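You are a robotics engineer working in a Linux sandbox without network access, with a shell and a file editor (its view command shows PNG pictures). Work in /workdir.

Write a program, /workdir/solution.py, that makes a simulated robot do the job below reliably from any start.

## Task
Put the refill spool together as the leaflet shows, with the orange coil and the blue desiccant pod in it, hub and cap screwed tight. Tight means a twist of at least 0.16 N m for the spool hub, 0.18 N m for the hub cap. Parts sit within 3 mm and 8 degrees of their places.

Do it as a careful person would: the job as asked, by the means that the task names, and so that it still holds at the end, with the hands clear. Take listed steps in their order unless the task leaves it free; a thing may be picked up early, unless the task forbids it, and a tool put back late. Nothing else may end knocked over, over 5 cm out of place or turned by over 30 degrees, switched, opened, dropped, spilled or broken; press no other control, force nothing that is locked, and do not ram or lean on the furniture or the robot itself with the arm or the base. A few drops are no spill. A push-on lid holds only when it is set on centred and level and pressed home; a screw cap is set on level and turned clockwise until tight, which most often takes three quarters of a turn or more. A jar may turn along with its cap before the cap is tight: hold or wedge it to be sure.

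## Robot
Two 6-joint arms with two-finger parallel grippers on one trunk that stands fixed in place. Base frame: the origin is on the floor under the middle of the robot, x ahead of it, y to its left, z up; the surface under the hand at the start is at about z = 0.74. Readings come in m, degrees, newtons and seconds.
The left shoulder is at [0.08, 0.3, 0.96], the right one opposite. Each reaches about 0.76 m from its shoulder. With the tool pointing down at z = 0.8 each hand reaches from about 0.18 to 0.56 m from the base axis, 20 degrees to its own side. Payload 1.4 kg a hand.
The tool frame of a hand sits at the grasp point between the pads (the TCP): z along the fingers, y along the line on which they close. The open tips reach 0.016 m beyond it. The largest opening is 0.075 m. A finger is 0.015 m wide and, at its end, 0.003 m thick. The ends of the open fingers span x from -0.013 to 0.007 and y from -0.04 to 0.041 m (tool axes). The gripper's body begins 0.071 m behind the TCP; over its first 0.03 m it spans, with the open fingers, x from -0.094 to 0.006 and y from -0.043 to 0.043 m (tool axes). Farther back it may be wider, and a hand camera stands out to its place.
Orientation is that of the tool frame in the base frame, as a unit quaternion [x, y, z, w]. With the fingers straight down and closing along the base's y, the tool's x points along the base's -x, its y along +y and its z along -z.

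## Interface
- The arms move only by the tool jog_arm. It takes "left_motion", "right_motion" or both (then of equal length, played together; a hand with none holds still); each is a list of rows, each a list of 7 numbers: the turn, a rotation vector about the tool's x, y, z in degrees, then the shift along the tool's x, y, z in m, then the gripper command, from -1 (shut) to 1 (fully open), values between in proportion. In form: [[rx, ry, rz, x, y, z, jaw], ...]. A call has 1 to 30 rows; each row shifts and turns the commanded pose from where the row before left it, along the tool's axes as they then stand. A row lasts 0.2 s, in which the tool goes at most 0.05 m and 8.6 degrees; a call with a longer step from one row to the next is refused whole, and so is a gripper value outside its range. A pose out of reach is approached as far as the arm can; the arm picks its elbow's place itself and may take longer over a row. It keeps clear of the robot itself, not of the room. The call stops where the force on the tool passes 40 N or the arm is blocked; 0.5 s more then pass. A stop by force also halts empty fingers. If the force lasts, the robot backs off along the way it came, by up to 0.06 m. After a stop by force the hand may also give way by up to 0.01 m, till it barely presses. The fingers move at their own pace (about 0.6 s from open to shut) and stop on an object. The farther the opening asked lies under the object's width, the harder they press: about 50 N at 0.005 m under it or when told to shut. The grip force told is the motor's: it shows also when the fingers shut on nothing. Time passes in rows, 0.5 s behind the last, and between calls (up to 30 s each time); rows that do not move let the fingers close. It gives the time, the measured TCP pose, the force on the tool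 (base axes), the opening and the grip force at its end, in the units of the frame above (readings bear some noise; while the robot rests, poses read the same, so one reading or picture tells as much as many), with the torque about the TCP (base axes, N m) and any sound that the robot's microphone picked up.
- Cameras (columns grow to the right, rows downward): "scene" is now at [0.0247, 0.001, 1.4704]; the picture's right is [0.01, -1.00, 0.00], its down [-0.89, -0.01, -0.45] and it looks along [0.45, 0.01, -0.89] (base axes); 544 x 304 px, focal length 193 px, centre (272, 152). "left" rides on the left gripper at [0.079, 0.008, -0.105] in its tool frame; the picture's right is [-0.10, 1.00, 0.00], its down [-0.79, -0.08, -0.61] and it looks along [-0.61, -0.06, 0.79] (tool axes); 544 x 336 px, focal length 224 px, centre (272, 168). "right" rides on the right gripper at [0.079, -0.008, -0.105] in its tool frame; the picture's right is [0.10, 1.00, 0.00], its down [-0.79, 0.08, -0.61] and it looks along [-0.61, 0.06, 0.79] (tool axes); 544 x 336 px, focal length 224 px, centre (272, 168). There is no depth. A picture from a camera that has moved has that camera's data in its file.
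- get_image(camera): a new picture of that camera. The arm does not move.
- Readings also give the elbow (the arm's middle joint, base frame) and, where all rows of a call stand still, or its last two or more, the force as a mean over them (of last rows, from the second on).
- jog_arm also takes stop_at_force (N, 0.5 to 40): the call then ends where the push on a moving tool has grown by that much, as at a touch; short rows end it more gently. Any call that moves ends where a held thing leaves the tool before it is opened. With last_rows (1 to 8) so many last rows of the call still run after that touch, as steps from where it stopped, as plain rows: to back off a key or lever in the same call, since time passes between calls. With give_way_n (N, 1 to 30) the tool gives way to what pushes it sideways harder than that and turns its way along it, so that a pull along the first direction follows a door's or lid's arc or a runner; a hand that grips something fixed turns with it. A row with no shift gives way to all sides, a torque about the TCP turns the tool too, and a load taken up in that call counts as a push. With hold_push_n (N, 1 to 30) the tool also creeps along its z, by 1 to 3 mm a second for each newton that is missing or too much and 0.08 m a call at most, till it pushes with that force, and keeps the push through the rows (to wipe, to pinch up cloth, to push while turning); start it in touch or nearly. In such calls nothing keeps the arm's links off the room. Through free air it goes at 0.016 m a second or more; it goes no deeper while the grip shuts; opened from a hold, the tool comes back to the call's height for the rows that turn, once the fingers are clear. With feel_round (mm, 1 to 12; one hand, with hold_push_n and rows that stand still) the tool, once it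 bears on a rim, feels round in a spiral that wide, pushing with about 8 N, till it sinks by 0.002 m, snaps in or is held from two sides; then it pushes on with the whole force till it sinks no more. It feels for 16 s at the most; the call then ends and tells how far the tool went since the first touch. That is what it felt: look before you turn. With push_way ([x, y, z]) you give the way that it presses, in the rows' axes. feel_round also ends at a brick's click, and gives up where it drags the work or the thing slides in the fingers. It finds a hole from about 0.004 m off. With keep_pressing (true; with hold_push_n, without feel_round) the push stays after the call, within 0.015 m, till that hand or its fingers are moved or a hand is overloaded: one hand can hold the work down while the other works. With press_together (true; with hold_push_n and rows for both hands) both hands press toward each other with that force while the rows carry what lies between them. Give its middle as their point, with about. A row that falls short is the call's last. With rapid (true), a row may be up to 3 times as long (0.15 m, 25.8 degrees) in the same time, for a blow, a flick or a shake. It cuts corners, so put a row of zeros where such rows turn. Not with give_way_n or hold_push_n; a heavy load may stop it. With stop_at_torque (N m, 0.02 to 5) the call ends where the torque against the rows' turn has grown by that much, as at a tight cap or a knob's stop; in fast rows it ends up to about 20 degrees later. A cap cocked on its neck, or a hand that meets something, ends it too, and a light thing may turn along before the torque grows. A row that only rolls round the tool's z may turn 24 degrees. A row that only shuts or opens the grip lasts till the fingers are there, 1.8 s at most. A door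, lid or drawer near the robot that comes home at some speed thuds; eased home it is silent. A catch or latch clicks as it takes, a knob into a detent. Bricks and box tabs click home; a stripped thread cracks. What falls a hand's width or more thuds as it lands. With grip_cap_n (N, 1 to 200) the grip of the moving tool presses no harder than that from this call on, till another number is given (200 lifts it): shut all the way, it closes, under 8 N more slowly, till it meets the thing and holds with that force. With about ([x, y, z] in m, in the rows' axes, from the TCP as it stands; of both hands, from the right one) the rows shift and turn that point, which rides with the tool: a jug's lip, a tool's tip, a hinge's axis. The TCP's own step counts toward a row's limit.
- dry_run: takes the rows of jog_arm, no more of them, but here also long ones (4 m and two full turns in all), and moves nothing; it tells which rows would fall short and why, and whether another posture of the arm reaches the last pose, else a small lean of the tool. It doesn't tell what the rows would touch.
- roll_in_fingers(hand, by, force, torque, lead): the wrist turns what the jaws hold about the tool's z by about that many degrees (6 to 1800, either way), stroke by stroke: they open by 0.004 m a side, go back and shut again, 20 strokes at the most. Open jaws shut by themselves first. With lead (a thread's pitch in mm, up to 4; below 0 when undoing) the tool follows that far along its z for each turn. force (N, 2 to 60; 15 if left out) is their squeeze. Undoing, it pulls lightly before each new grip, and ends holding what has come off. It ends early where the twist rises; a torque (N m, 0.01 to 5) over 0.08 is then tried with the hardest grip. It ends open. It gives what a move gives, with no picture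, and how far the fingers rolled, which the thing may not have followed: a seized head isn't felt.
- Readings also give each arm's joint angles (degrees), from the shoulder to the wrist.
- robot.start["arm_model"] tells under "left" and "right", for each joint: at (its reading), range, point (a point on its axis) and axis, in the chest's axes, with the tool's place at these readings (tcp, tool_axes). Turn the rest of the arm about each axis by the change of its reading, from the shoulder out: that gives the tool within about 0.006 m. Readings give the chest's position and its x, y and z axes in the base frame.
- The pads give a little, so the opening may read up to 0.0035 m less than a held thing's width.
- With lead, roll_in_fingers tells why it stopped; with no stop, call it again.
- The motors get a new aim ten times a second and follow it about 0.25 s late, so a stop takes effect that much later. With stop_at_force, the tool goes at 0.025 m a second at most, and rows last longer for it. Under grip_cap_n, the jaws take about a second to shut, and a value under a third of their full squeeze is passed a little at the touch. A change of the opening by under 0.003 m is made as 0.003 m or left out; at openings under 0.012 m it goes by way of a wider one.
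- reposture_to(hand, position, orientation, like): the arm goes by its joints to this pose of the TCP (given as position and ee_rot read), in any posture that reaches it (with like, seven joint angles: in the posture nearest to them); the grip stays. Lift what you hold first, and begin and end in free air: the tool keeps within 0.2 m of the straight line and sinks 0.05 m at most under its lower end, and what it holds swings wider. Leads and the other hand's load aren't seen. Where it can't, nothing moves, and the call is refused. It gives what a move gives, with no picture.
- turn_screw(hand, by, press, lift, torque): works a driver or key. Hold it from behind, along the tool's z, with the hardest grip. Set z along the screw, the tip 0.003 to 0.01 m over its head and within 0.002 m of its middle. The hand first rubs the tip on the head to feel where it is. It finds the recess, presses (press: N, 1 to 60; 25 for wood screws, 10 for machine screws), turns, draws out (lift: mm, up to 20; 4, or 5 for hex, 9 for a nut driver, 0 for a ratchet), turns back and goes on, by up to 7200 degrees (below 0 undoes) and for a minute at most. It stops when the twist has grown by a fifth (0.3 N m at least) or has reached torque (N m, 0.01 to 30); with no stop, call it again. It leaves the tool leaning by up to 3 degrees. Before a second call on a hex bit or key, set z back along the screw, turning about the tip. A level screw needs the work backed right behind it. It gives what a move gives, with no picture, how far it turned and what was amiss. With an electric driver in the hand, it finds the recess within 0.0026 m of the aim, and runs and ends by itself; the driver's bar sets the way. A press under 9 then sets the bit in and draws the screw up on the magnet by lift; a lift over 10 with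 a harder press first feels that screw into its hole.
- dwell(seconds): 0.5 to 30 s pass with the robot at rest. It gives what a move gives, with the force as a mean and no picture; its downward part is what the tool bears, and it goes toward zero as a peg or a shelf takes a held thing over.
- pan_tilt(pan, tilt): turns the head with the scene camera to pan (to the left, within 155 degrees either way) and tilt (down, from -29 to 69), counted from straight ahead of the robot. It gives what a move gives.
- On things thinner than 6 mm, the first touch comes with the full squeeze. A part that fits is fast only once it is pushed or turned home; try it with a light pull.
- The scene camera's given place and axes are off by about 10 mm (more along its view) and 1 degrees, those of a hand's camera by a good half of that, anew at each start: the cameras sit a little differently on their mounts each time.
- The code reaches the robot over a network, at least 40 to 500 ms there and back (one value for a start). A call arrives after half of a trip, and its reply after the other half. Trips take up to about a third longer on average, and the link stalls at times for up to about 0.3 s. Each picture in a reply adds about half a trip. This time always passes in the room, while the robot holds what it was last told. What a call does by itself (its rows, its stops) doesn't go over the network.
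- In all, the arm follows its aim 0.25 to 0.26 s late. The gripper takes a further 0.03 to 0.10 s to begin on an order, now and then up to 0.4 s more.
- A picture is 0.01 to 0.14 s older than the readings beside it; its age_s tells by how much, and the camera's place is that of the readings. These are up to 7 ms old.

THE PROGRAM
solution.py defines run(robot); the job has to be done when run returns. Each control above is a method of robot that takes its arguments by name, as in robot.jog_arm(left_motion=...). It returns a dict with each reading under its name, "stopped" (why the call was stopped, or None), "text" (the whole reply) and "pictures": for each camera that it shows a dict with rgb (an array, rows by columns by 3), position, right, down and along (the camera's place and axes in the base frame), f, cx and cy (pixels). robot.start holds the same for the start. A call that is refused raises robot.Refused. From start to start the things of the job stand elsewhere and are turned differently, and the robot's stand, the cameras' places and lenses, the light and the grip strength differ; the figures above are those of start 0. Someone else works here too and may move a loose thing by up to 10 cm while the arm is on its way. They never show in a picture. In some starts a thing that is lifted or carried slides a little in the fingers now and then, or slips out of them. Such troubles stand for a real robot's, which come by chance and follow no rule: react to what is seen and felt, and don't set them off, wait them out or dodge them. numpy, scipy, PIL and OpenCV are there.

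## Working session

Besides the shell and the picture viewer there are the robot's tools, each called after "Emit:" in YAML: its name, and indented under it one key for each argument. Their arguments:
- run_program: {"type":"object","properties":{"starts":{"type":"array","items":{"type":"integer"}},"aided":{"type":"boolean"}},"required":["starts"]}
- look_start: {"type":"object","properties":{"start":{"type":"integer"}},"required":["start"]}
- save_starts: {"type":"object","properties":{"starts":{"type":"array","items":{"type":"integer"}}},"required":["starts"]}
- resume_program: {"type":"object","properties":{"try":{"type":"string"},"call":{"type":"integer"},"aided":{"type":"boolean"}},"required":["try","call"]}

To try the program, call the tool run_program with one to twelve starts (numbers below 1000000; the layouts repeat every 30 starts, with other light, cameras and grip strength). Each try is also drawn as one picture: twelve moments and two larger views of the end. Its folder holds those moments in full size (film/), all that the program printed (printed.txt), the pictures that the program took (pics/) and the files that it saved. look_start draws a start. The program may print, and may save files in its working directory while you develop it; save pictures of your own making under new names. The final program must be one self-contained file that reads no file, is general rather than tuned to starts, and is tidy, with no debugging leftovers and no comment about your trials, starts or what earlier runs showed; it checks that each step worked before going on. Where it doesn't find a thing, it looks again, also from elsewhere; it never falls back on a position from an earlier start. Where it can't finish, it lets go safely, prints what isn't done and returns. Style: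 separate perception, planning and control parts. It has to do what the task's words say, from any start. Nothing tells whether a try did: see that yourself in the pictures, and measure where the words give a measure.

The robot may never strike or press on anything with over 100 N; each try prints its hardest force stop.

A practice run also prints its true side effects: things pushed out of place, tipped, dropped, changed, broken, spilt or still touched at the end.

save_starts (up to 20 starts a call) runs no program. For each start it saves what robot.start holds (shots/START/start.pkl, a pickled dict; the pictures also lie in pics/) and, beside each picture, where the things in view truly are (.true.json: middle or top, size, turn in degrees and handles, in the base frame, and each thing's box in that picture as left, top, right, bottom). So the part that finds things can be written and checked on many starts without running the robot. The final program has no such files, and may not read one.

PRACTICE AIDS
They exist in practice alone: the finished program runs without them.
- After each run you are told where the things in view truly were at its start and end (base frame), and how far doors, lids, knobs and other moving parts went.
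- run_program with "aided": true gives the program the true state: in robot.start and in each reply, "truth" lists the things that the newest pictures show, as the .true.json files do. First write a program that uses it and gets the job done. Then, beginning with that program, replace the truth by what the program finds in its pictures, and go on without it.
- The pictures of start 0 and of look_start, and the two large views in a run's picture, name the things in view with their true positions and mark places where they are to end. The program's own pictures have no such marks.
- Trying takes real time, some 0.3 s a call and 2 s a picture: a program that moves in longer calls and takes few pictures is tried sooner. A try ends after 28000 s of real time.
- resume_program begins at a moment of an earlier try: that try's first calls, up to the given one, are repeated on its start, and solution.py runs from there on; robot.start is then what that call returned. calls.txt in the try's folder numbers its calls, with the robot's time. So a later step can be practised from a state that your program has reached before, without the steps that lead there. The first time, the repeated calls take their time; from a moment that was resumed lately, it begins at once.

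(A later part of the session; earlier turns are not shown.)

```bash
cd /workdir && cat src/c_see.py
```

```text
# ======================================================================================
# Perception
# ======================================================================================

# A part is a stack of cylinders (radius, bottom, top) with a bore, about the z of its own
# frame. The steps are the outline as it shows, with rounded edges; height is the full one.
# Colours are counted against the table's.
Shape = namedtuple("Shape", "steps bore height colour")
WHITE, GREY, BLACK, BLUE = (1.0, 1.0, 1.0), (0.62, 0.66, 0.70), (0.27, 0.27, 0.28), (0.22, 0.36, 0.7)
SHAPES = {
    "base": Shape(((0.0660, 0.0008, 0.0021), (0.0195, 0.0021, 0.0078), (0.0153, 0.0078, 0.0165)), 0, 0.017, BLACK),
    "coil": Shape(((0.0568, 0.0008, 0.0331),), 0.0217, 0.034, (1.1, 0.52, 0.24)),
    "hub": Shape(((0.0203, 0.0006, 0.0430), (0.0197, 0.0430, 0.0534)), 0.0165, 0.054, GREY),
    "pod": Shape(((0.0140, 0.0008, 0.0491),), 0, 0.050, BLUE),
    "flange": Shape(((0.0657, 0.0008, 0.0031), (0.0255, 0.0031, 0.0118)), 0.0208, 0.012, BLACK),
    "cap": Shape(((0.0250, 0.0008, 0.0204),), 0, 0.021, (1.1, 0.9, 0.25)),
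}
ROLLERS = ("hub", "pod")

# The edge of a finger as the hand's camera sees it: tool x, thickness, tool z.
FINGER_EDGE = np.array([(-44.3, 2.0, -27.5), (-17.7, 0.2, 1.6), (-5.2, 0.1, 15.5), (4.8, 0.3, 15.9),
                        (5.5, 2.8, 16.0), (5.6, 7.4, -10.5), (5.9, 23.4, -49.9)]) / 1000
FINGER_ROOT = np.array([(6, 28, -68), (6, 0, -68), (-70, 0, -60)]) / 1000
GRIPPER_FRONT = np.array([(6, -60, -54), (6, 60, -54), (6, 60, -75), (6, -60, -75)]) / 1000

# How many pixels an outline is sought on either side, round by round.
NEAR, FAR = (10, 6, 3, 2, 2), (16, 10, 6, 3, 2, 2)

# What one picture tells about a part: its pose, the share of its outline that was found
# there, and the residuals slope @ offset + miss for small offsets from that pose.
Sighting = namedtuple("Sighting", "name view pose support count slope miss")


def radius_of(name):
    return SHAPES[name].steps[0][0]


def extent_of(name):
    """The radius of the patch of table that a part may cover, standing or lying."""
    return np.hypot(radius_of(name), SHAPES[name].height / 2) if name in ROLLERS else radius_of(name)


def middle_of(name, pose):
    return pose[..., :3, 3] + pose[..., :3, 2] * SHAPES[name].height / 2


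def standing(place, z=TABLE):
    return frame(position=(place[0], place[1], z))


def lying(name, place, yaw):
    """A part on its side with its top towards yaw; its own x points up."""
    axis = np.array([np.cos(yaw), np.sin(yaw), 0])
    middle = np.array([place[0], place[1], TABLE + radius_of(name)])
    return frame(np.column_stack([UP, np.cross(axis, UP), axis]), middle - axis * SHAPES[name].height / 2)


def reversed_part(name, pose):
    """The same part turned end for end."""
    return pose @ frame(about(0, np.pi), (0, 0, SHAPES[name].height))


def tilt_of(pose):
    return np.arccos(np.clip(pose[2, 2], -1, 1))


def nudged(pose, offset):
    """A part's pose after a shift along its x, y, z and a tilt about its x, y."""
    return pose @ small_frame(np.append(offset, 0))


def offset_between(pose, other):
    local = inverse(pose) @ other
    return np.append(local[:3, 3], (-local[1, 2], local[0, 2]))


def given_pose(picture):
    axes = np.column_stack([picture["right"], picture["down"], picture["along"]])
    return frame(Rotation.from_matrix(axes).as_matrix(), picture["position"])


def filled(mask):
    """A mask with each of its patches filled out to its convex hull."""
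    hulls = np.zeros(mask.shape, np.uint8)
    for contour in cv2.findContours(mask.astype(np.uint8), cv2.RETR_EXTERNAL, cv2.CHAIN_APPROX_SIMPLE)[0]:
        cv2.fillConvexPoly(hulls, cv2.convexHull(contour), 1)
    return hulls > 0


class View:
    """A picture with its camera's pose, balanced so that the table is white."""

    def __init__(self, picture, pose, covered=()):
        rgb = np.asarray(picture["rgb"], np.float32)
        self.pose, self.focal = pose, picture["f"]
        self.centre = np.array([picture["cx"], picture["cy"]]) - 0.5
        self.size = np.array(rgb.shape[1::-1])
        hidden = np.zeros(rgb.shape[:2], np.uint8)
        for points in covered:
            cv2.fillConvexPoly(hidden, cv2.convexHull(self.pixels(points).round().astype(np.int32)), 1)
        self.clear = 1 - cv2.dilate(hidden, np.ones((7, 7), np.uint8))
        self.rgb = rgb / self._table_colour(rgb)
        red, _, blue = np.moveaxis(cv2.GaussianBlur(self.rgb, (0, 0), 1.0), -1, 0)
        self.blueness = (blue - red) / (blue + red + 0.1)

    def _table_colour(self, rgb):
        grid = np.mgrid[0:self.size[0]:4, 0:self.size[1]:4].reshape(2, -1).T
        rays = self.rays(grid) @ self.pose[:3, :3].T
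        spots = self.pose[:3, 3] + rays * (TABLE - self.pose[2, 3]) / np.minimum(rays[:, 2:], -1e-3)
        colours = rgb[grid[:, 1], grid[:, 0]]
        usable = (np.ptp(colours, axis=1) < 0.4 * colours.max(axis=1)) & self.shows(grid)
        near = usable & (abs(spots[:, 0] - 0.52) < 0.2) & (abs(spots[:, 1]) < 0.55)
        colours = colours[near if near.sum() > 300 else usable]
        brightness = colours.sum(axis=1)
        return np.median(colours[brightness >= np.percentile(brightness, 40)], axis=0)

    def pixels(self, points):
        """Where points given in the camera's frame show."""
        return self.focal * points[..., :2] / np.maximum(points[..., 2:], 1e-3) + self.centre

    def project(self, points):
        return self.pixels(carry(inverse(self.pose), points))

    def rays(self, pixels):
        return np.column_stack([(pixels - self.centre) / self.focal, np.ones(len(pixels))])

    def shows(self, pixels, border=3):
        inside = ((pixels >= border) & (pixels < self.size - border)).all(axis=-1)
        index = np.clip(pixels.round(), 0, self.size - 1).astype(int)
        return inside & (self.clear[index[..., 1], index[..., 0]] > 0)

    @cached_property
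    def layers(self):
        """What edges are sought in: the colours, their blueness and the pod without its windows."""
        return np.dstack([self.rgb, 2 * self.blueness, self.tones["pod"].astype(np.float32)])

    @cached_property
    def tones(self):
        """For the table and for each part, the pixels that have its colour."""
        red, green, blue = np.moveaxis(cv2.GaussianBlur(self.rgb, (0, 0), 0.8), -1, 0)
        blueness = self.blueness
        black = (np.maximum(red, blue) < 0.45) & (abs(blueness) < 0.15)
        pod = filled(ndimage.binary_closing((blueness > 0.15) & (blue > green), iterations=2))
        return {"base": black, "flange": black, "pod": pod,
                "coil": (green < 0.62 * red) & (blue < 0.45 * red) & (red > 0.35),
                "cap": (green > 0.65 * red) & (green < 1.05 * red) & (blue < 0.58 * green) & (red > 0.35),
                "hub": (blueness > 0.025) & (blue > 0.25) & ~ndimage.binary_dilation(pod, iterations=4),
                "table": (blueness < 0.025) & (blueness > -0.07) & (green > 0.5)}


def sample(image, pixels):
    pixels = pixels.astype(np.float32)
    return cv2.remap(image, pixels[..., 0], pixels[..., 1], cv2.INTER_LINEAR, borderMode=cv2.BORDER_REPLICATE)


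def find_edges(layers, pixels, normals, channels, reach):
    """Along each normal, where its own mix of layers drops most, and by how much.

    Colour is blurred more than brightness, so within a short reach any sharp change counts.
    """
    steps = np.arange(-reach - 3, reach + 3.01, 0.5)
    lines = pixels[:, None] + steps[:, None] * normals[:, None]
    across = normals[:, None, ::-1] * [-1, 1]
    profiles = sum(sample(layers, lines + k * across) for k in (-1, 0, 1)) / 3
    change = ndimage.gaussian_filter1d(profiles, 1.4 if reach <= 2 else 2.4, axis=1, order=1)
    if reach <= 2:
        drop = np.linalg.norm(change * ((channels != 0) & (np.arange(channels.shape[1]) < 4))[:, None], axis=2)
    else:
        drop = -np.einsum("nsc,nc->ns", change, channels)
    peaks = (drop >= np.roll(drop, 1, axis=1)) & (drop >= np.roll(drop, -1, axis=1)) & (abs(steps) <= reach)
    score = np.where(peaks, drop * np.exp(-0.5 * (steps / reach) ** 2), -np.inf)
    rows, best = np.arange(len(pixels)), np.clip(score.argmax(axis=1), 5, len(steps) - 6)
    before, at, after = (drop[rows, best + k] for k in (-1, 0, 1))
    offsets = steps[best] + 0.25 * (before - after) / np.minimum(before - 2 * at + after, -1e-9)
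    contrast = ((profiles[rows, best - 5] - profiles[rows, best + 5]) * channels).sum(axis=1)
    return np.where(peaks[rows, best], offsets, 0), contrast * peaks[rows, best]


def jacobian(function, x, step=1e-5):
    value = function(x)
    return value, np.column_stack([(function(x + step * e) - value) / step for e in np.eye(len(x))])


def robust_fit(residuals, x, spread, scale, rounds=3):
    """Gauss-Newton for pixel residuals with outliers, drawn to zero by the spread of x."""
    for _ in range(rounds):
        miss, slope = jacobian(residuals, x)
        weights = 1 / (scale ** 2 + miss ** 2)
        normal = slope.T @ (slope * weights[:, None]) + np.diag(spread ** -2.0)
        x = x - np.linalg.solve(normal, slope.T @ (weights * miss) + x / spread ** 2)
    return x


def finger_points(profile, gap, side):
    return (profile + [0, gap / 2, 0]) * [1, side, 1]


def fit_mount(pictures, gap, nominal):
    """Where a hand's camera truly sits in the tool frame, from the fingers' outline."""
    view = View(pictures[0], frame())
    darkness = -np.percentile([np.max(p["rgb"], axis=2) for p in pictures], 70, axis=0).astype(np.float32)
    image = np.dstack([darkness / -np.percentile(darkness, 30)] * 3)
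    shares = np.concatenate([i + (np.arange(n) + 0.5) / n for i, n in enumerate((10, 5, 3, 1, 8, 10))])
    edge, onward = (np.column_stack([np.interp(s, np.arange(7), c) for c in FINGER_EDGE.T])
                    for s in (shares, shares + 0.01))
    points, ahead = (np.vstack([finger_points(e, gap, side) for side in (-1, 1)]) for e in (edge, onward))

    def shown(x, which=points):
        return view.pixels(carry(inverse(nominal @ small_frame(x)), which))

    x, spread = np.zeros(6), np.array([0.006] * 3 + [0.6 * DEG] * 3)
    for reach in (30, 20, 12, 8, 4, 2.5, 2, 2):
        pixels = shown(x)
        normals = unit(shown(x, ahead) - pixels)[:, ::-1] * [1, -1] * np.repeat([-1, 1], len(edge))[:, None]
        offsets, contrast = find_edges(image, pixels, normals, np.full((len(points), 3), 1 / 3), reach)
        found, good = pixels + offsets[:, None] * normals, contrast > 0.15
        x = robust_fit(lambda y: ((shown(y) - found) * normals).sum(axis=1)[good], x, spread, 0.2 * reach)
    if np.mean(good & (abs(offsets) < 0.7)) < 0.7:
        raise Trouble("the fingers do not show in their camera")
    return nominal @ small_frame(x)


def ring(radius, z):
    """Points on a circle about the z axis, and their tangents."""
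    turns = about(2, np.linspace(0, 2 * np.pi, int(1500 * radius) + 30, endpoint=False))
    return turns @ (radius, 0, z), turns[:, :, 1]


def outline(shape, eye):
    """Points on a part's rims and flanks, with their tangents, in the part's own frame."""
    rims = [(radius, z) for radius, *ends in shape.steps for z in ends]
    if shape.bore > shape.height:
        rims += [(shape.bore, shape.steps[0][1]), (shape.bore, shape.steps[-1][2])]
    points, tangents = (list(lines) for lines in zip(*(ring(*rim) for rim in rims)))
    for radius, bottom, top in shape.steps:
        heights = np.arange(bottom + 0.002, top - 0.001, 0.002 / max(np.hypot(*unit(eye)[:2]), 0.2))
        for sign in (-1, 1):
            angle = np.arctan2(eye[1], eye[0]) + sign * np.arccos(min(1, radius / np.hypot(*eye[:2])))
            points.append(about(2, angle) @ (radius, 0, 0) + np.outer(heights, UP))
            tangents.append(np.tile(UP, (len(heights), 1)))
    return np.vstack(points), np.vstack(tangents)


def depths(shape, eye, rays):
    """How far rays from the eye go before they meet a part, all in the part's own frame."""
    a, b, c = (rays[:, :2] ** 2).sum(axis=1) + 1e-12, rays[:, :2] @ eye[:2], eye[:2] @ eye[:2]
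    walls = [(*step, -1) for step in shape.steps] + [(shape.bore, shape.steps[0][1], shape.steps[-1][2], 1)]
    nearest = np.full(len(rays), np.inf)
    for radius, bottom, top, side in walls:
        square = b * b - a * (c - radius ** 2)
        depth = (side * np.sqrt(np.maximum(square, 0)) - b) / a
        z = eye[2] + depth * rays[:, 2]
        nearest = np.where((square > 0) & (depth > 0) & (z >= bottom) & (z <= top), np.minimum(nearest, depth), nearest)
    for radius, *ends in shape.steps:
        for z in ends:
            depth = (z - eye[2]) / np.where(rays[:, 2] == 0, 1e-9, rays[:, 2])
            square = (a * depth + 2 * b) * depth + c
            hit = (depth > 0) & (square <= radius ** 2) & (square >= shape.bore ** 2)
            nearest = np.where(hit, np.minimum(nearest, depth), nearest)
    return nearest


def seen_depths(view, name, pose, pixels):
    camera = inverse(pose) @ view.pose
    return depths(SHAPES[name], camera[:3, 3], view.rays(pixels) @ camera[:3, :3].T)


def contrast_channel(colour, behind):
    """The mix of a view's layers that drops by one from a colour to what lies behind it."""
    if {colour, behind} == {GREY, WHITE}:
        return np.array([-0.35, -0.35, -0.35, 8.0, 0]) * (1 if colour == GREY else -1)
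    step, pod = np.subtract(colour, behind), 0.5 * ((colour == BLUE) - (behind == BLUE))
    mix = step if BLACK in (colour, behind) and not pod else step - step.mean()
    return np.append((1 - abs(pod)) * mix / max(mix @ step, 1e-9), (0, pod))


def mouth(shape, eye):
    """The rim of a part's bore at the end that faces the eye, with tangents; none if it is seen edge on."""
    z = shape.steps[-1][2] if eye[2] > 0 else shape.steps[0][1]
    points, tangents = ring(shape.bore, z)
    shown = np.full(len(points), not -0.5 < (eye[2] - np.clip(eye[2], 0, shape.height)) / np.hypot(*eye[:2]) < 0.5)
    return points[shown], np.sign(eye[2]) * tangents[shown]


def silhouette(view, name, pose, others):
    """A part's visible edges: own points, pixels, outward normals and colour channels.

    These are its outline and, for the hub, which is hard to tell from the table, its dark mouth.
    """
    local, shape = inverse(view.pose) @ pose, SHAPES[name]
    eye = inverse(local)[:3, 3]
    lines = [outline(shape, eye)] + [mouth(shape, eye)] * (name == "hub")
    points, tangents = (np.vstack(part) for part in zip(*lines))
    dark = np.arange(len(points)) >= len(lines[0][0])
    spots = carry(local, points)
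    pixels = view.pixels(spots)
    normals = unit(view.pixels(carry(local, points + 1e-4 * tangents)) - pixels + 1e-9)[:, ::-1] * [1, -1]
    ahead, astern = (np.isfinite(seen_depths(view, name, pose, pixels + k * normals)) for k in (0.15, -0.15))
    normals[ahead & ~dark] *= -1
    keep = ((ahead != astern) | dark) & (spots[:, 2] > 0.03) & view.shows(pixels)
    points, spots, pixels, normals, dark = (values[keep] for values in (points, spots, pixels, normals, dark))
    outside, inside = (np.array([np.full(len(points), 9.0)] + [seen_depths(view, *other, pixels + k * normals)
                                                               for other in others.items()]) for k in (1.5, -1.5))
    behind = [WHITE] + [SHAPES[other].colour for other in others] + [BLACK]
    channels = np.array([contrast_channel(shape.colour, b) for b in behind])[np.where(dark, -1, outside.argmin(axis=0))]
    keep = (np.minimum(inside, outside).min(axis=0) > spots[:, 2] - 0.003) & channels.any(axis=1)
    return points[keep], pixels[keep], normals[keep], channels[keep]


def trace(view, name, guess, spread, others, reaches=NEAR):
    """Fit a part's outline to a picture, starting from a guess that may be off by spread."""
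    others = {other: pose for other, pose in others.items() if other != name}
    x, eye = np.zeros(5), inverse(view.pose)
    for reach in reaches:
        points, pixels, normals, channels = silhouette(view, name, nudged(guess, x), others)
        if len(points) < 12:
            return None
        offsets, contrast = find_edges(view.layers, pixels, normals, channels, reach)
        found, good = pixels + offsets[:, None] * normals, contrast > 0.25
        if good.sum() < 10:
            return None

        def residuals(pose):
            return ((view.pixels(carry(eye @ pose, points)) - found) * normals).sum(axis=1)[good]

        x = robust_fit(lambda y: residuals(nudged(guess, y)), x, np.asarray(spread), 0.3 * reach, 2)
    pose = nudged(guess, x)
    miss, slope = jacobian(lambda y: residuals(nudged(pose, y)), np.zeros(5))
    table = np.linalg.qr(np.column_stack([slope, miss]) / np.hypot(0.7, 1.5 * miss)[:, None], mode="r")
    count = int((abs(miss) < 1).sum())
    return Sighting(name, view, pose, count / len(points), count, table[:5, :5], table[:5, 5])


def softened(sighting, shift, tilt):
    """The same sighting, trusted only as far as its camera's pose is known."""
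    lever = (inverse(sighting.pose) @ sighting.view.pose)[:3, 3]
    wobble = np.zeros((5, 6))
    wobble[:3, :3] = shift * np.eye(3)
    wobble[:3, 3:] = tilt * np.cross(np.eye(3), lever)
    wobble[3:, 3:5] = tilt * np.eye(2)
    noise = sighting.slope @ wobble
    whitener = np.linalg.inv(np.linalg.cholesky(np.eye(5) + noise @ noise.T))
    return sighting._replace(slope=whitener @ sighting.slope, miss=whitener @ sighting.miss)


def misfit(sighting, pose):
    return sighting.slope @ offset_between(sighting.pose, pose) + sighting.miss


class Chart:
    """A map of the table top from the head camera: where parts may be, and what else stands there."""

    CELL, DEPTH, WIDTH = 0.004, 0.74, 1.24
    X, Y = np.mgrid[0.1:0.95:CELL, -0.68:0.68:CELL]

    def __init__(self, view, poses):
        light = cv2.GaussianBlur(view.rgb.mean(axis=2), (0, 0), 1.0)
        plain = view.tones["table"] & (np.hypot(*np.gradient(light)) < 0.022)
        plain = ndimage.binary_opening(self.flatten(view, plain, TABLE)[0] > 0.5, self.disc(0.02))
        among_parts = abs(self.X - np.median([pose[0, 3] for pose in poses.values()])) < 0.03
        bare = ndimage.binary_propagation(plain & among_parts & (abs(self.Y) < 0.5), mask=plain)
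        if not bare.any():
            raise Trouble("the table does not show")
        top = self.hull(bare)
        pixels = view.project(np.dstack([self.X, self.Y, np.full(self.X.shape, TABLE)])).reshape(-1, 2)
        parts = np.any([np.isfinite(seen_depths(view, *item, pixels)) for item in poses.items()], axis=0)
        parts = ndimage.binary_dilation(parts.reshape(self.X.shape), self.disc(0.025))
        labels, _ = ndimage.label(ndimage.binary_opening(top & ~bare & ~parts, self.disc(0.03)))
        things = np.zeros(top.shape, bool)
        for label in np.unique(labels[(self.X > 0.8) & (labels > 0)]):
            things |= self.hull(labels == label)
        self.field = (ndimage.binary_dilation(top, self.disc(0.04)) & ~ndimage.binary_erosion(things, self.disc(0.02))
                      & (self.X < self.DEPTH) & (abs(self.Y) < self.WIDTH / 2))
        self.room = self.CELL * ndimage.distance_transform_edt(np.pad(top & ~things, 1))[1:-1, 1:-1]
        self.clearance = self.CELL * (ndimage.distance_transform_edt(~things) - ndimage.distance_transform_edt(things))

    @classmethod
    def disc(cls, radius):
        reach = int(radius / cls.CELL)
        return np.hypot(*np.mgrid[-reach:reach + 1, -reach:reach + 1]) * cls.CELL <= radius

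    @classmethod
    def around(cls, place, radius):
        return np.hypot(cls.X - place[0], cls.Y - place[1]) < radius

    @staticmethod
    def hull(layer):
        cells = np.argwhere(layer)[:, ::-1].astype(np.int32)
        return cv2.fillConvexPoly(np.zeros(layer.shape, np.uint8), cv2.convexHull(cells), 1) > 0

    @classmethod
    def flatten(cls, view, image, z):
        """A picture laid on a level plane, and where the camera sees that plane."""
        pixels = view.project(np.dstack([cls.X, cls.Y, np.full(cls.X.shape, z)])).clip(-10, 5000)
        shown = view.shows(pixels, 1).astype(np.float32)
        return sample(image.astype(np.float32), pixels) * shown, shown

    @classmethod
    def at(cls, layer, points):
        index = ((np.asarray(points)[..., :2] - (cls.X[0, 0], cls.Y[0, 0])) / cls.CELL).round().astype(int)
        index = np.clip(index, 0, np.array(cls.X.shape) - 1)
        return layer[index[..., 0], index[..., 1]]


def blobs(view, name, field, level=TABLE, count=2):
    """The likeliest places of a part on the table, by its colour and size."""
    shape, radius = SHAPES[name], max(radius_of(name), 0.018)
    z = level + min(shape.height / 2, 0.022) * (shape.colour != BLACK)
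    (tone, shown), (table, _) = (Chart.flatten(view, view.tones[key], z) for key in (name, "table"))

    def share(layer, inner, outer):
        kernel = Chart.disc(outer).astype(np.float32)
        kernel -= np.pad(Chart.disc(inner), int(outer / Chart.CELL) - int(inner / Chart.CELL))
        sums = [cv2.filter2D(a, -1, kernel / kernel.sum(), borderType=cv2.BORDER_CONSTANT) for a in (layer, shown)]
        return sums[0] / np.maximum(sums[1], 0.3)

    wide, ring = radius > 0.05, (radius + 0.008, radius + 0.022)
    score = share(tone, 0.026 * wide, radius) - 0.6 * share(tone, *ring) - 0.4 * (1 - share(table, *ring))
    if wide:
        score -= 0.4 * abs(share(tone, 0, 0.013) - (shape.bore == 0))
    score *= field
    places = []
    while len(places) < count and score.max() > 0.35:
        best = np.unravel_index(score.argmax(), score.shape)
        place, value = np.array([Chart.X[best], Chart.Y[best]]), float(score[best])
        score[Chart.around(place, radius + 0.015)] = 0
        if name == "pod":
            seed, near = ((tone > 0.5) & Chart.around(place, distance) for distance in (0.01, 0.07))
            patch = ndimage.binary_propagation(seed, mask=near)
            place = np.array([Chart.X[patch].mean(), Chart.Y[patch].mean()]) if patch.any() else place
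        places.append((place, value))
    return places


def survey(view, names, field):
    """Rough places of parts in a wide view; no two of them get the same spot."""
    options = sorted(((score, name, place) for name in names for place, score in blobs(view, name, field)),
                     key=lambda option: -option[0])
    places = {}
    for score, name, place in options:
        taken = any(np.linalg.norm(place - spot) < max(radius_of(name), radius_of(other), 0.025)
                    for other, spot in places.items())
        if score > 0.45 and name not in places and not taken:
            places[name] = place
    return places


def spread_on_table(pose, slack=0.015, depth=0.002, tilt=0.5 * DEG):
    """How far the pose of a part that rests on the table may be off."""
    if abs(pose[2, 2]) > 0.7:
        return np.array([slack, slack, depth, tilt, tilt])
    return np.array([depth, slack, slack, 20 * DEG, tilt])


def search(view, name, field, others, depth=0.002, tilt=0.5 * DEG, level=TABLE):
    """Find a part anywhere on a level in a picture, standing, tipped or on its side."""
    best = None
    for place, score in blobs(view, name, field, level):
        guesses = [standing(place, level)]
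        if name in ROLLERS:
            guesses += [raised(lying(name, place, yaw), level - TABLE) for yaw in np.arange(0, 180, 30) * DEG]
        if tilt > 5 * DEG:
            guesses += [guesses[0] @ frame(about(2, yaw) @ about(0, 2 * tilt)) for yaw in np.arange(0, 360, 60) * DEG]
        for guess in guesses:
            reach = np.clip(0.012 * view.focal / np.linalg.norm(guess[:3, 3] - view.pose[:3, 3]), 3, 16)
            sighting = trace(view, name, guess, spread_on_table(guess, 0.015, depth, tilt), others,
                             (reach, reach, 0.3 * reach + 2, 3, 2, 2))
            if sighting and sighting.support > 0.5:
                merit = score + sighting.support
                if best is None or merit > best[0]:
                    best = merit, sighting


def is_clear(sighting, support=0.7, count=25):
    return sighting is not None and sighting.support >= support and sighting.count >= count


def lowest_point(name, pose):
    return middle_of(name, pose)[2] - (SHAPES[name].height / 2 * abs(pose[2, 2]) + radius_of(name) * np.sin(tilt_of(pose)))


def is_propped(name, pose):
    """Whether a part rests on something else than the bare table."""
    return abs(np.sin(2 * tilt_of(pose))) > 0.1 or lowest_point(name, pose) > TABLE + 0.006


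def search_all(view, name, field, others):
    """Find a loose part on the table, or else propped up on other parts."""
    flat = search(view, name, field, others)
    if is_clear(flat, 0.85):
        return flat
    crowded = np.any([Chart.around(middle_of(other, pose), extent_of(name) + extent_of(other))
                      for other, pose in others.items() if other != name], axis=0)
    propped = [search(view, name, field & crowded, others, 0.012, 10 * DEG, TABLE + height) for height in (0.012, 0.04)]
    propped = [sighting for sighting in propped if is_clear(sighting, 0.1 + flat.support if flat else 0.7)
               and -0.006 < lowest_point(name, sighting.pose) - TABLE < 0.075]
    return max(propped, key=lambda sighting: sighting.support, default=flat)


def overlap(view, name, pose, others):
    """How well the patch of a part's colour covers what would show of it at a pose, from 0 to 1."""
    pixels = view.project(middle_of(name, pose)[None]).round() + np.mgrid[-70:71, -70:71].reshape(2, -1).T
    pixels = pixels[view.shows(pixels)]
    hidden = np.min([seen_depths(view, *other, pixels) for other in others.items()], axis=0)
    expected = seen_depths(view, name, pose, pixels) < hidden
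    seen = view.tones[name][pixels[:, 1].astype(int), pixels[:, 0].astype(int)]
    return (expected & seen).sum() / max((expected | seen).sum(), 50)


def flank_profile(view, image, name, pose, heights):
    """The mean of a picture along the rings of a part's flank at these heights."""
    eye = (inverse(pose) @ view.pose)[:3, 3]
    turns = about(2, np.arctan2(eye[1], eye[0]) + np.linspace(-50, 50, 21) * DEG)
    points = (turns @ (0.98 * radius_of(name), 0, 0))[:, None] + np.outer(heights, UP)
    pixels = view.project(carry(pose, points.reshape(-1, 3))).reshape(len(turns), -1, 2)
    shown = view.shows(pixels).all(axis=1)
    return sample(image, pixels)[shown].mean(axis=0) if shown.sum() > 5 else None


def top_mark(view, name, pose):
    """How plainly the top of a pose looks like the part's top, or None if it is out of view.

    The hub's neck has thread lines, and the pod's windows keep farther from its top.
    """
    if name == "pod":
        profile = flank_profile(view, view.blueness, name, pose, SHAPES[name].height - np.arange(0.008, 0.012, 0.0005))
        return None if profile is None else np.exp(20 * profile.mean())
    light = np.log(view.rgb.mean(axis=2) + 0.05)
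    profile = flank_profile(view, light, name, pose, SHAPES[name].height - np.arange(0.002, 0.014, 0.00025))
    return None if profile is None else (profile - ndimage.gaussian_filter1d(profile, 4, mode="nearest"))[5:-3].std()


def calibrate(models, shots, places):
    """Fit the arms' errors and the parts' places to sightings: (side, joints, mount, sighting)."""
    sides, names = list(models), list(places)
    shots = [(*shot[:3], softened(shot[3], 0.0005, 0.15 * DEG)) for shot in shots]
    spread = np.concatenate([ArmModel.SPREAD] * len(sides) + [np.full(2 * len(names), 0.03)])
    middle = np.concatenate([np.zeros(18 * len(sides))] + [places[name] for name in names])

    def unpack(x):
        errors, spots = np.split(middle + x * spread, [18 * len(sides)])
        return ({side: ArmModel(models[side].kinematics, e) for side, e in zip(sides, errors.reshape(-1, 18))},
                dict(zip(names, spots.reshape(-1, 2))))

    def residuals(x):
        fitted, spots = unpack(x)
        return np.concatenate([
            misfit(s, s.view.pose @ inverse(fitted[side].forward(q) @ mount) @ standing(spots[s.name]))
            for side, q, mount, s in shots])

    x = np.concatenate([models[side].errors for side in sides] + [places[name] for name in names])
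    x = (x - middle) / spread
    for tolerance in (30, 10, 4, 3):
        miss, slope = jacobian(residuals, x, 1e-4)
        weights = np.repeat(1 / (1 + (miss.reshape(-1, 5) ** 2).sum(axis=1) / tolerance ** 2), 5)
        x -= np.linalg.solve(slope.T @ (slope * weights[:, None]) + np.eye(len(x)), slope.T @ (weights * miss) + x)
    return (*unpack(x), np.linalg.norm(residuals(x).reshape(-1, 5), axis=1))


def hand_view(picture, tool, mount, gap):
    """The view of a hand's camera, with the gripper masked out."""
    profile = np.vstack([FINGER_EDGE, FINGER_ROOT])
    covered = [finger_points(profile, gap, side) for side in (-1, 1)] + [GRIPPER_FRONT]
    return View(picture, tool @ mount, [carry(inverse(mount), points) for points in covered])
```

```bash
cd /workdir && cat src/d_plan.py src/e_ctrl.py
```

```text
# ======================================================================================
# Planning
# ======================================================================================

# How a part is taken: how far the finger tips reach below its top, how far from its axis,
# the least and most width between the pads, the opening beforehand and the squeeze in newtons.
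Grip = namedtuple("Grip", "depth offset least most opening force")
GRIPS = {
    "base": Grip(0.007, 0, 0.025, 0.042, 0.054, 40),
    "coil": Grip(0.016, 0.0385, 0.032, 0.044, 0.056, 40),
    "hub": Grip(0.015, 0, 0.034, 0.046, 0.062, 60),
    "pod": Grip(0.009, 0, 0.022, 0.034, 0.048, 12),
    "flange": Grip(0.0065, 0, 0.045, 0.057, 0.069, 30),
    "cap": Grip(0.013, 0, 0.043, 0.055, 0.070, 60),
}
TIP, PAD = 0.0157, 0.006
CAMERA = np.array([0.079, 0, -0.105])
TOP_LEANS = np.array([5, 10, 15, 20, 25, 30, 35, 40]) * DEG
SIDE_LEANS = np.array([-50, -45, 50, 55]) * DEG
FLAT_LEANS = np.array([-50, -55, -60, -70, -80, 100, 110, 120, 130, -130]) * DEG
SPINS = frame(about(2, np.arange(0, 360, 10) * DEG))
SCREW_LEANS = np.array([10, 15, 20]) * DEG
PRESSED = (-0.025, 0, -0.03)  # where the motors aim, from the tool, under a firm push

Transfer = namedtuple("Transfer", "cost side hold pick place target")


def hand_points(gap):
    """Points on the fingers and on the rest of the hand, in the tool frame."""
    finger = np.array([(5, 2, 16), (-5, 2, 16), (6, 6, 3), (-17, 3, 2), (6, 8, -10), (-12, 8, -12), (-31, 3, -13),
                       (6, 15, -30), (-20, 12, -30), (-45, 4, -28), (6, 24, -50), (-30, 22, -50), (-65, 8, -50)]) / 1000
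    body = np.mgrid[-0.094:0.006:5j, -0.05:0.05:5j, -0.071:-0.071:1j].reshape(3, -1).T
    camera = np.mgrid[0.057:0.101:2j, -0.028:0.028:3j, -0.127:-0.085:2j].reshape(3, -1).T
    wrist = np.mgrid[-0.094:0.0:2j, -0.04:0.04:2j, -0.2:-0.1:2j].reshape(3, -1).T
    return np.vstack([finger_points(finger, gap, side) for side in (-1, 1)]), np.vstack([body, camera, wrist])


def part_points(name):
    rim = about(2, np.arange(12) * 30 * DEG) @ (radius_of(name), 0, 0)
    return np.vstack([rim, rim + SHAPES[name].steps[0][2] * UP])


def distance_to(points, name, pose):
    local = carry(inverse(pose), points)
    out = np.hypot(local[..., 0], local[..., 1])
    return np.min([np.hypot(np.maximum(out - radius, 0), np.maximum(abs(local[..., 2] - (low + high) / 2)
                                                                    - (high - low) / 2, 0))
                   for radius, low, high in SHAPES[name].steps], axis=0)


def hold_for(name, lean, side=1):
    """A part's pose in the tool frame when the hand leans this much against its axis."""
    grip, height = GRIPS[name], SHAPES[name].height
    level, reach = (height - grip.depth, TIP) if abs(lean) < 44 * DEG else (0.66 * height, PAD)
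    return frame(position=(0, 0, reach)) @ inverse(frame(tool_axes(0, lean), (0, side * grip.offset, level)))


def backed_off(tool, height=0.035, back=0.05):
    """The pose from which the hand's camera looks at what the hand is about to take."""
    return shifted(tool, height * UP - back * tool[..., :3, 2])


class Planner:
    """Chooses arms, grips, spots and ways, from the chart and the parts' poses."""

    def __init__(self, models, chart, poses):
        self.models, self.chart, self.poses = models, chart, poses

    def room(self, points, skip=()):
        """How far sets of points keep from the parts and from the tall things on the table."""
        room = Chart.at(self.chart.clearance, points) + 0.25 * np.minimum(points[..., 2] - TABLE, 0.25) - 0.008
        for name, pose in self.poses.items():
            if name not in skip:
                room = np.minimum(room, distance_to(points, name, pose))
        return room.min(axis=-1)

    def hand_room(self, tools, gap, skip=()):
        """The hand's clearance; its fingers may come near the table and the skipped parts."""
        fingers, rest = (carry(tools, points) for points in hand_points(gap))
        return np.min([self.room(fingers, skip) - 0.002, fingers[..., 2].min(axis=-1) - TABLE + 0.008,
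                       self.room(rest, skip) - 0.005, rest[..., 2].min(axis=-1) - TABLE - 0.008], axis=0)

    def strain(self, side, tools, gap, skip=()):
        """How awkward it is to work at these tool poses; infinite where it can't be done."""
        model = self.models[side]
        margin = np.min([model.margin(t) for t in (tools, raised(tools, 0.08), backed_off(tools))], axis=0)
        cost = np.full(margin.shape, np.inf)
        within = margin > 1.5 * DEG
        if within.any():
            room, q = self.hand_room(tools[within], gap, skip), model.backward(tools[within])
            cost[within] = (np.where(room > 0, 3 * np.maximum(0, 1 - room / 0.01), np.inf)
                            + 3 * np.maximum(0, 1 - margin[within] / (12 * DEG)) + 0.3 * abs(q[:, 5]) + 0.5 * abs(q[:, 4]))
        return cost

    def tool_for(self, side, name, hold, poses, skip=()):
        """For each of a part's poses, the least strain and the tool pose that has it."""
        tools = poses[:, None] @ SPINS @ inverse(hold)
        level = (abs(tools[..., 2, 1]) < 0.1) | (abs(poses[:, None, 2, 2]) > 0.7)
        level &= tools[..., 2, 2] < -0.4
        cost = np.full(level.shape, np.inf)
        cost[level] = self.strain(side, tools[level], GRIPS[name].opening, (name, *skip))
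        best = cost.argmin(axis=1)
        return cost.min(axis=1), tools[np.arange(len(poses)), best]

    def transfer(self, name, start, targets, penalties=0, sides=SIDES, skip=(), top_leans=TOP_LEANS):
        """The easiest way for one hand to take a part and set it at one of the targets."""
        upright = [pose[2, 2] > 0.7 for pose in (start, targets[0])]
        leans = (FLAT_LEANS, SIDE_LEANS, top_leans)[sum(upright)]
        best = None
        for side, lean, wall in product(sides, leans, (1, -1) if GRIPS[name].offset else (1,)):
            hold = hold_for(name, lean, wall)
            (taking,), (pick,) = self.tool_for(side, name, hold, start[None])
            taking += 4 * abs(lean - 17 * DEG) * all(upright)
            if np.isfinite(taking) and (best is None or taking < best.cost):
                setting, places = self.tool_for(side, name, hold, targets, skip)
                costs = taking + setting + penalties
                index = costs.argmin()
                if np.isfinite(costs[index]) and (best is None or costs[index] < best.cost):
                    best = Transfer(costs[index], side, hold, pick, places[index], targets[index])
        return best

    def ease_of_taking(self, name, poses, leans, sides, skip=()):
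        walls = (1, -1) if GRIPS[name].offset else (1,)
        return np.min([self.tool_for(side, name, hold_for(name, lean, wall), poses, skip)[0] + 2 * (abs(lean) > 26 * DEG)
                       for side, lean, wall in product(sides, leans, walls)], axis=0)

    def approach(self, name, goal, sides, skip, leans):
        """A move on the table that brings a part closer to standing ready for an arm that gets to its goal."""
        start = self.poses[name]
        sides = [side for side in sides if np.isfinite(self.ease_of_taking(name, goal[None], leans, [side], skip)[0])]
        places, spare = self.spots(name)
        if not sides or not len(places):
            return None
        crowding = 2 * np.maximum(0, 1 - spare / 0.04) + 2 * np.linalg.norm(places - goal[:2, 3], axis=1)
        targets = np.array([standing(place) for place in places])
        ease = self.ease_of_taking(name, targets, leans[1::2], sides)
        plan = self.transfer(name, start, targets, crowding + ease)
        if name not in ROLLERS or tilt_of(start) < 45 * DEG or (plan and plan.cost < 6):
            return plan
        best = np.argsort(crowding + np.minimum(ease, 9))[:20]
        targets = np.array([lying(name, places[i], yaw) for i in best for yaw in np.arange(0, 360, 30) * DEG])
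        ease = self.ease_of_taking(name, targets, SIDE_LEANS, SIDES)
        turned = self.transfer(name, start, targets, np.repeat(crowding[best], 12) + 2 * ease + 2)
        return min((p for p in (plan, turned) if p), key=lambda p: p.cost, default=None)

    def resting_place(self, side, name, hold, near):
        """The easiest pose on the table for a held part, and the tool pose for it."""
        places, spare = self.spots(name, 0.012)
        costs = 2 * np.maximum(0, 1 - spare / 0.04) + 5 * np.linalg.norm(places - near, axis=1)
        targets = [(cost, standing(place)) for cost, place in zip(costs, places)]
        if name in ROLLERS:
            targets += [(costs[i] + 3, lying(name, places[i], yaw))
                        for i in np.argsort(costs)[:20] for yaw in np.arange(0, 360, 30) * DEG]
        if targets:
            strains, tools = self.tool_for(side, name, hold, np.array([target for _, target in targets]))
            best = (strains + [cost for cost, _ in targets]).argmin()
            if np.isfinite(strains[best]):
                return targets[best][1], tools[best]
        raise Trouble(f"there is no place to put the {name} down")

    def stroke(self, side, name, pose, hold, skip):
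        """The longest clockwise turn that a hand can give a part: its first pose and its angle."""
        model = self.models[side]
        tools = pose @ SPINS @ inverse(hold)
        rolls = model.backward(tools)[:, 5]
        tools, rolls = tools[np.argsort(-rolls)], -np.sort(-rolls)
        free = (abs(rolls) < 100 * DEG) & (model.margin(tools) > 3 * DEG) & (model.margin(raised(tools, 0.04)) > 0)
        free &= body_room(shifted(tools, PRESSED)) > 0
        free &= self.hand_room(tools, GRIPS[name].opening, (name, *skip)) > 0.005
        runs, count = ndimage.label(free)
        if not count:
            return tools[0], 0.0
        longest = runs == np.bincount(runs)[1:].argmax() + 1
        return tools[longest][0], (longest.sum() - 1) * 10 * DEG

    def screwing_strain(self, side, place):
        """How awkward it is for an arm to turn the hub and the cap at a place."""
        pose, hold = standing(place, TABLE + 0.01), hold_for("hub", SCREW_LEANS[1])
        first, angle = self.stroke(side, "hub", pose, hold, SHAPES)
        if angle < 90 * DEG:
            return np.inf
        return 2 * (190 * DEG - angle) + 3 * max(0, 1 - self.models[side].margin(first) / (15 * DEG))

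    def building_spots(self):
        """Places to build the spool on and their costs; the first is where the base lies."""
        places, spare = self.spots("base", 0.008)
        places, spare = np.vstack([self.poses["base"][:2, 3], places]), np.append(0.03, spare)
        strains = np.sort([[self.screwing_strain(side, place) for side in SIDES] for place in places])
        costs = strains[:, 0] + 0.5 * np.minimum(strains[:, 1], 5) + 2 * np.maximum(0, 1 - spare / 0.03)
        return np.array([standing(place) for place in places]), costs + 4 * np.maximum(0, abs(places[:, 1]) - 0.15)

    def spots(self, name, gap=0.03):
        """Places on the table that have room for a part, and how much they have to spare."""
        places = np.mgrid[0.28:0.62:0.03, -0.48:0.49:0.04].reshape(2, -1).T
        spare = Chart.at(self.chart.room, places) - 0.01
        for other, pose in self.poses.items():
            if other != name:
                spare = np.minimum(spare, np.linalg.norm(places - middle_of(other, pose)[:2], axis=1) - extent_of(other))
        spare -= extent_of(name) + gap
        return places[spare > 0], spare[spare > 0]

    def way(self, side, start, goal, gap, held=None):
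        """Poses from start to goal over everything on the table; held is (name, hold)."""
        model = self.models[side]
        points = np.vstack(hand_points(gap) + ((carry(held[1], part_points(held[0])),) if held else ()))

        def lifted(pose, height):
            return raised(pose, max(0, TABLE + height - carry(pose, points)[:, 2].min()))

        def leg(a, b):
            first, last = model.backward(a), model.backward(b)
            shares = np.linspace(0, 1, int(max(np.abs(last - first).max() / (6 * DEG), apart(a, b)[0] / 0.03)) + 2)[1:]
            swung = model.forward(first + np.outer(shares, last - first))
            straight = frame(swung[:, :3, :3], a[:3, 3] + np.outer(shares, b[:3, 3] - a[:3, 3]))
            return list(np.where((model.margin(straight) > 0)[:, None, None], straight, swung))

        ways = []
        for height, pull in [(0.03, 0), (0.06, 0)] * bool(held) + [(0.085, 0), (0.085, 0.06), (0.085, 0.12)]:
            up, over = lifted(start, height), lifted(goal, height)
            stops = [up, over] if not pull else [up] + [self._pulled(model, p, pull) for p in (up, over)] + [over]
            poses = [lifted(pose, height) for a, b in zip(stops, stops[1:]) for pose in leg(a, b)]
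            room = self.room(carry(np.array(poses), points))
            wanted = min(room[0], room[-1], 0.02) if height > 0.08 else 0.024
            lacking = min(room.min() - wanted, body_room(np.array(poses)).min(), 0)
            ways.append((lacking - 0.01 * pull, leg(start, up) + poses + leg(over, goal)))
            if ways[-1][0] > -0.004:
                return ways[-1][1]
        return max(ways[-3:], key=lambda way: way[0])[1]

    @staticmethod
    def _pulled(model, pose, distance):
        pulled = shifted(pose, (-distance, 0, 0.5 * distance))
        return pulled if model.margin(pulled) > 0 else pose

    def viewpoints(self, side, point, distances, yaws=np.arange(-100, 101, 20), leans=(-10, 0, 10, 20, 30, 40)):
        """Reachable, clear tool poses whose camera has a point well in view."""
        model = self.models[side]
        yaws, leans, distances = np.array(list(product(yaws, leans, distances))).T
        axes = tool_axes(model.heading(point) + yaws * DEG, leans * DEG)
        tools = frame(axes, point - distances[:, None] * axes[:, :, 2])
        tools = tools[model.margin(tools) > 4 * DEG]
        return tools[self.hand_room(tools, 0.075) > 0.012] if len(tools) else tools

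    def close_view(self, point, distance, slant, across):
        """The arm and tool pose that best show a point, at a slant from above and square to a direction."""
        options = []
        for side in SIDES:
            tools = self.viewpoints(side, point, (distance, 1.25 * distance))
            if len(tools):
                q, sights = self.models[side].backward(tools), carry(tools, CAMERA[None])[:, 0] - point
                costs = (3 * abs(unit(sights) @ across) + 2 * abs(np.arccos(unit(sights)[:, 2]) - slant)
                         + 8 * np.linalg.norm(sights, axis=1) + abs(q) @ (0.3, 0, 0, 0, 0.3, 0.2))
                options.append((costs.min(), side, tools[costs.argmin()]))
        if not options:
            raise OutOfReach("no hand gets near enough to look")
        return min(options, key=lambda option: option[0])[1:]

    def beside(self, side, tool):
        """A pose next to a tool pose, from which the camera sees past a wide part in the hand."""
        tools = shifted(tool, np.outer((0.12, -0.12), tool[:3, 1]) + 0.01 * UP)
        merits = np.minimum(self.models[side].margin(tools), 5 * DEG) + np.minimum(self.hand_room(tools, 0.13), 0.03)
        return tools[(merits + 0.01 * SIGN[side] * tools[:, 1, 3]).argmax()]

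    def calibration_views(self, side, names, count=9):
        """Views of the wide parts that differ most in the arm's joints."""
        tools = np.vstack([self.viewpoints(side, middle_of(name, self.poses[name]), (0.14, 0.2, 0.28))
                           for name in names])
        tools = tools[(tools[:, 2, 3] > TABLE + 0.115) & (tools[:, 0, 3] > 0.25)]
        tools = tools[(self.hand_room(tools, 0.075) > 0.045) & (tools[:, 1, 3] * SIGN[side] > -0.12)]
        if not len(tools):
            return []
        joints = self.models[side].backward(tools) * [1.5, 1.5, 1.5, 1, 1, 0.7]
        distance, chosen = np.linalg.norm(joints - joints.mean(axis=0), axis=1), []
        for _ in range(count):
            chosen.append(distance.argmax())
            gaps = np.linalg.norm(joints - joints[chosen[-1]], axis=1)
            distance = gaps if len(chosen) == 1 else np.minimum(distance, gaps)
        return [tools[i] for i in sorted(set(chosen), key=lambda i: joints[i, 5] * SIGN[side])]


def parked(side):
    return frame(tool_axes(SIGN[side] * 45 * DEG, 0), (0.25, SIGN[side] * 0.52, 0.96))


# ======================================================================================
# Control
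# ======================================================================================

class Link:
    """The connection to the robot; it keeps the newest readings and the commanded poses."""

    def __init__(self, robot):
        self.robot, self.readings = robot, robot.start
        self.aims = {side: self.pose(side) for side in SIDES}

    def call(self, name, **arguments):
        try:
            reply = getattr(self.robot, name)(**arguments)
        except self.robot.Refused as refusal:
            raise Trouble(f"{name} was refused: {refusal}") from refusal
        if "left_position" in reply:
            self.readings = reply
        return reply

    def picture(self, camera):
        return self.call("get_image", camera=camera)["pictures"][camera]

    def pose(self, side):
        return frame(Rotation.from_quat(self.readings[side + "_ee_rot"]).as_matrix(), self.readings[side + "_position"])

    def jog(self, side, goals, jaw, **options):
        """Command one arm through poses, one row each or more for long steps."""
        poses = [self.aims[side]]
        for goal in goals:
            start, (distance, angle) = poses[-1], apart(poses[-1], goal)
            count = int(max(distance / 0.045, angle / (8 * DEG))) + 1
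            poses += [blend(start, goal, i / count) for i in range(1, count + 1)]
        for first in range(0, len(poses) - 1, 30):
            part = np.array(poses[first:first + 31])
            steps = inverse(part[:-1]) @ part[1:]
            rows = np.column_stack([turn_of(steps[:, :3, :3]) / DEG, steps[:, :3, 3], np.full(len(steps), jaw)])
            reply = self.call("jog_arm", **{side + "_motion": rows.tolist()}, **options)
            self.aims[side] = part[-1]
            if reply["stopped"] or "out of reach" in reply["text"]:
                for either in SIDES:
                    self.aims[either] = self.pose(either)
                    self.resync(either)
                raise Trouble(f"the {side} arm was {reply['stopped'] or 'at the end of its reach'}")

    def resync(self, side):
        """The robot's aim creeps away from the one kept here; set both to where the arm is."""
        pose, readings = self.pose(side), self.readings
        with suppress(Trouble):
            self.call("reposture_to", hand=side, position=readings[side + "_position"],
                      orientation=readings[side + "_ee_rot"], like=readings[side + "_joint angles"])
            self.aims[side] = pose


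class Arm:
    """One arm with its hand and camera.

    The joints are springs with friction. The motors' aim is kept here, and is set beyond the
    goal by the lag that friction causes and by the stretch that a wanted force needs.
    """

    STIFFNESS = np.array([80.0, 80.0, 80.0, 10.0, 10.0, 10.0])
    LAG = np.array([[0.38, 1.2, 0.5, 0.5, 0.5, 0.55], [0.38, 1.5, 0.8, 0.8, 0.55, 0.6]]) * DEG
    FULL_GAP = 0.075

    def __init__(self, link, side):
        self.link, self.side = link, side
        start = link.robot.start
        self.kinematics = Kinematics(start["arm_model"][side], np.round(start["chest position"], 3))
        self.model = ArmModel(self.kinematics)
        self.given_mount = inverse(link.pose(side)) @ given_pose(start["pictures"][side])
        self.mount = self.given_mount
        self.lag = self.LAG.copy()
        self.opening = self.FULL_GAP
        self.held = self.hold = None
        self.weight = 0.0

    # ---- readings

    def joints(self):
        return self.kinematics.backward(self.link.pose(self.side))

    def aim(self):
        return self.kinematics.backward(self.link.aims[self.side])

    def pose(self):
        return self.model.forward(self.joints())

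    def gap(self):
        return self.link.readings[self.side + "_finger_gap"]

    def is_holding(self):
        return self.held is not None and self.spans(self.held)

    def spans(self, name):
        return GRIPS[name].least < self.gap() < GRIPS[name].most

    def part_pose(self):
        return self.pose() @ self.hold

    def snapshot(self):
        """A picture of the hand's camera with the joint angles at which it was taken."""
        picture = self.link.picture(self.side)
        return picture, self.kinematics.backward(given_pose(picture) @ inverse(self.given_mount))

    def view_of(self, picture, q):
        return hand_view(picture, self.model.forward(q), self.mount, self.gap())

    def look(self):
        return self.view_of(*self.snapshot())

    # ---- aims

    def play(self, aims, **options):
        """Send the motors through these joint aims."""
        jaw = np.clip(2 * self.opening / self.FULL_GAP - 1, -1, 1)
        aims = np.clip(aims, *(self.kinematics.limits + [DEG, -DEG]).T)
        self.link.jog(self.side, self.kinematics.forward(aims), jaw, **options)

    def bearing(self, q, press=0.0):
        """The aim at which the joints rest at q, with the load in the hand and a downward push."""
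        tool = self.kinematics.forward(q)
        point = middle_of(self.held, tool @ self.hold) if self.held else tool[:3, 3]
        return q + self.kinematics.joint_torques(q, point, (self.weight - press) * UP) / self.STIFFNESS

    def lead(self, way):
        """How far the aims must run ahead of joints that are to move this way."""
        return np.clip(way / (0.1 * DEG), -1, 1) * np.where(way > 0, *self.lag)

    def follow(self, poses, press=0.0, learn=False):
        """Take the tool through poses, let the joints come to rest and ease off the lead."""
        path = np.vstack([self.joints(), self.model.backward(np.array(poses))])
        ways = np.diff(path, axis=0) * min(len(poses), 4)
        aims = [self.bearing(q, press) + self.lead(way) for q, way in zip(path[1:], ways)]
        first = [self.bearing(path[0], press) + 0.7 * self.lead(ways[0])] * (len(poses) > 1)
        self.play(first + aims + aims[-1:] * 2 + [self.bearing(path[-1], press)])
        if learn:
            short = path[-1] - self.joints()
            self.lag += 0.35 * np.array([short * (ways[-1] > 0.1 * DEG), -short * (ways[-1] < -0.1 * DEG)])
            self.lag = np.clip(self.lag, 0.3 * self.LAG, 2 * self.LAG)

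    def slide(self, goal, step=0.008, press=0.0, learn=False):
        """Move the tool along a straight line."""
        start = self.pose()
        distance, angle = apart(start, goal)
        count = int(max(distance, angle * 0.2) / step) + 1
        self.follow([blend(start, goal, i / count) for i in range(1, count + 1)], press, learn)

    def settle(self, goal, point=(0, 0, TIP), within=0.0005, tries=6):
        """Creep up on a goal until a point of the tool is this near to it, seen from above."""
        point = np.array([point], float)
        wanted = carry(goal, point)[0]
        shares, ways = np.zeros(6), np.zeros(6)
        for _ in range(tries):
            q, pose = self.joints(), self.pose()
            error = wanted - carry(pose, point)[0]
            near = abs(error[2]) < 0.0015 and apart(pose, goal)[1] < 0.7 * DEG
            if near and np.hypot(*error[:2]) < within:
                break
            way = self.model.backward(goal) - q
            if near and np.hypot(*error[:2]) < 0.002:
                slope = jacobian(lambda x: carry(self.model.forward(q + np.r_[0, 0, 0, x, 0]), point)[0, :2], np.zeros(2))[1]
                way = np.r_[0, 0, 0, np.linalg.solve(slope, error[:2]), 0]
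            way *= abs(way) > np.array([0.04, 0.07, 0.07, 0.07, 0.07, 0.2]) * DEG
            shares = np.where(way * ways > 0, shares + 0.18, 0.8)
            ways = way
            self.play([self.bearing(q + way) + shares * self.lead(10 * way)] * 3 + [self.bearing(q + way)])
        return wanted - carry(self.pose(), point)[0]

    def bear_down(self, *forces):
        """Change the push on what the tool rests on, step by step so that none acts sideways."""
        for force in forces:
            self.play([self.bearing(self.joints(), force)] * 2)

    def orbit(self, centre, angles):
        """The tool's poses on its way round the upright line through a point."""
        return frame(about(2, angles), centre) @ shifted(self.pose(), -centre)

    def twist(self, press):
        """The clockwise torque on the held part, friction included, by the wrist's lag and as read."""
        q = self.joints()
        way = (self.model.backward(self.orbit(self.part_pose()[:3, 3], -0.01)) - q) / 0.01
        torques = self.STIFFNESS * (self.aim() - self.bearing(q, press))
        return (torques[3:] @ way[3:] + self.link.readings[self.side + "_wrist_torque"][2]) / 2

    # ---- fingers

    def set_opening(self, opening, **options):
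        self.opening = opening
        self.play([self.aim()] * 2, **options)

    def shut(self, force):
        self.set_opening(0, grip_cap_n=force)
```

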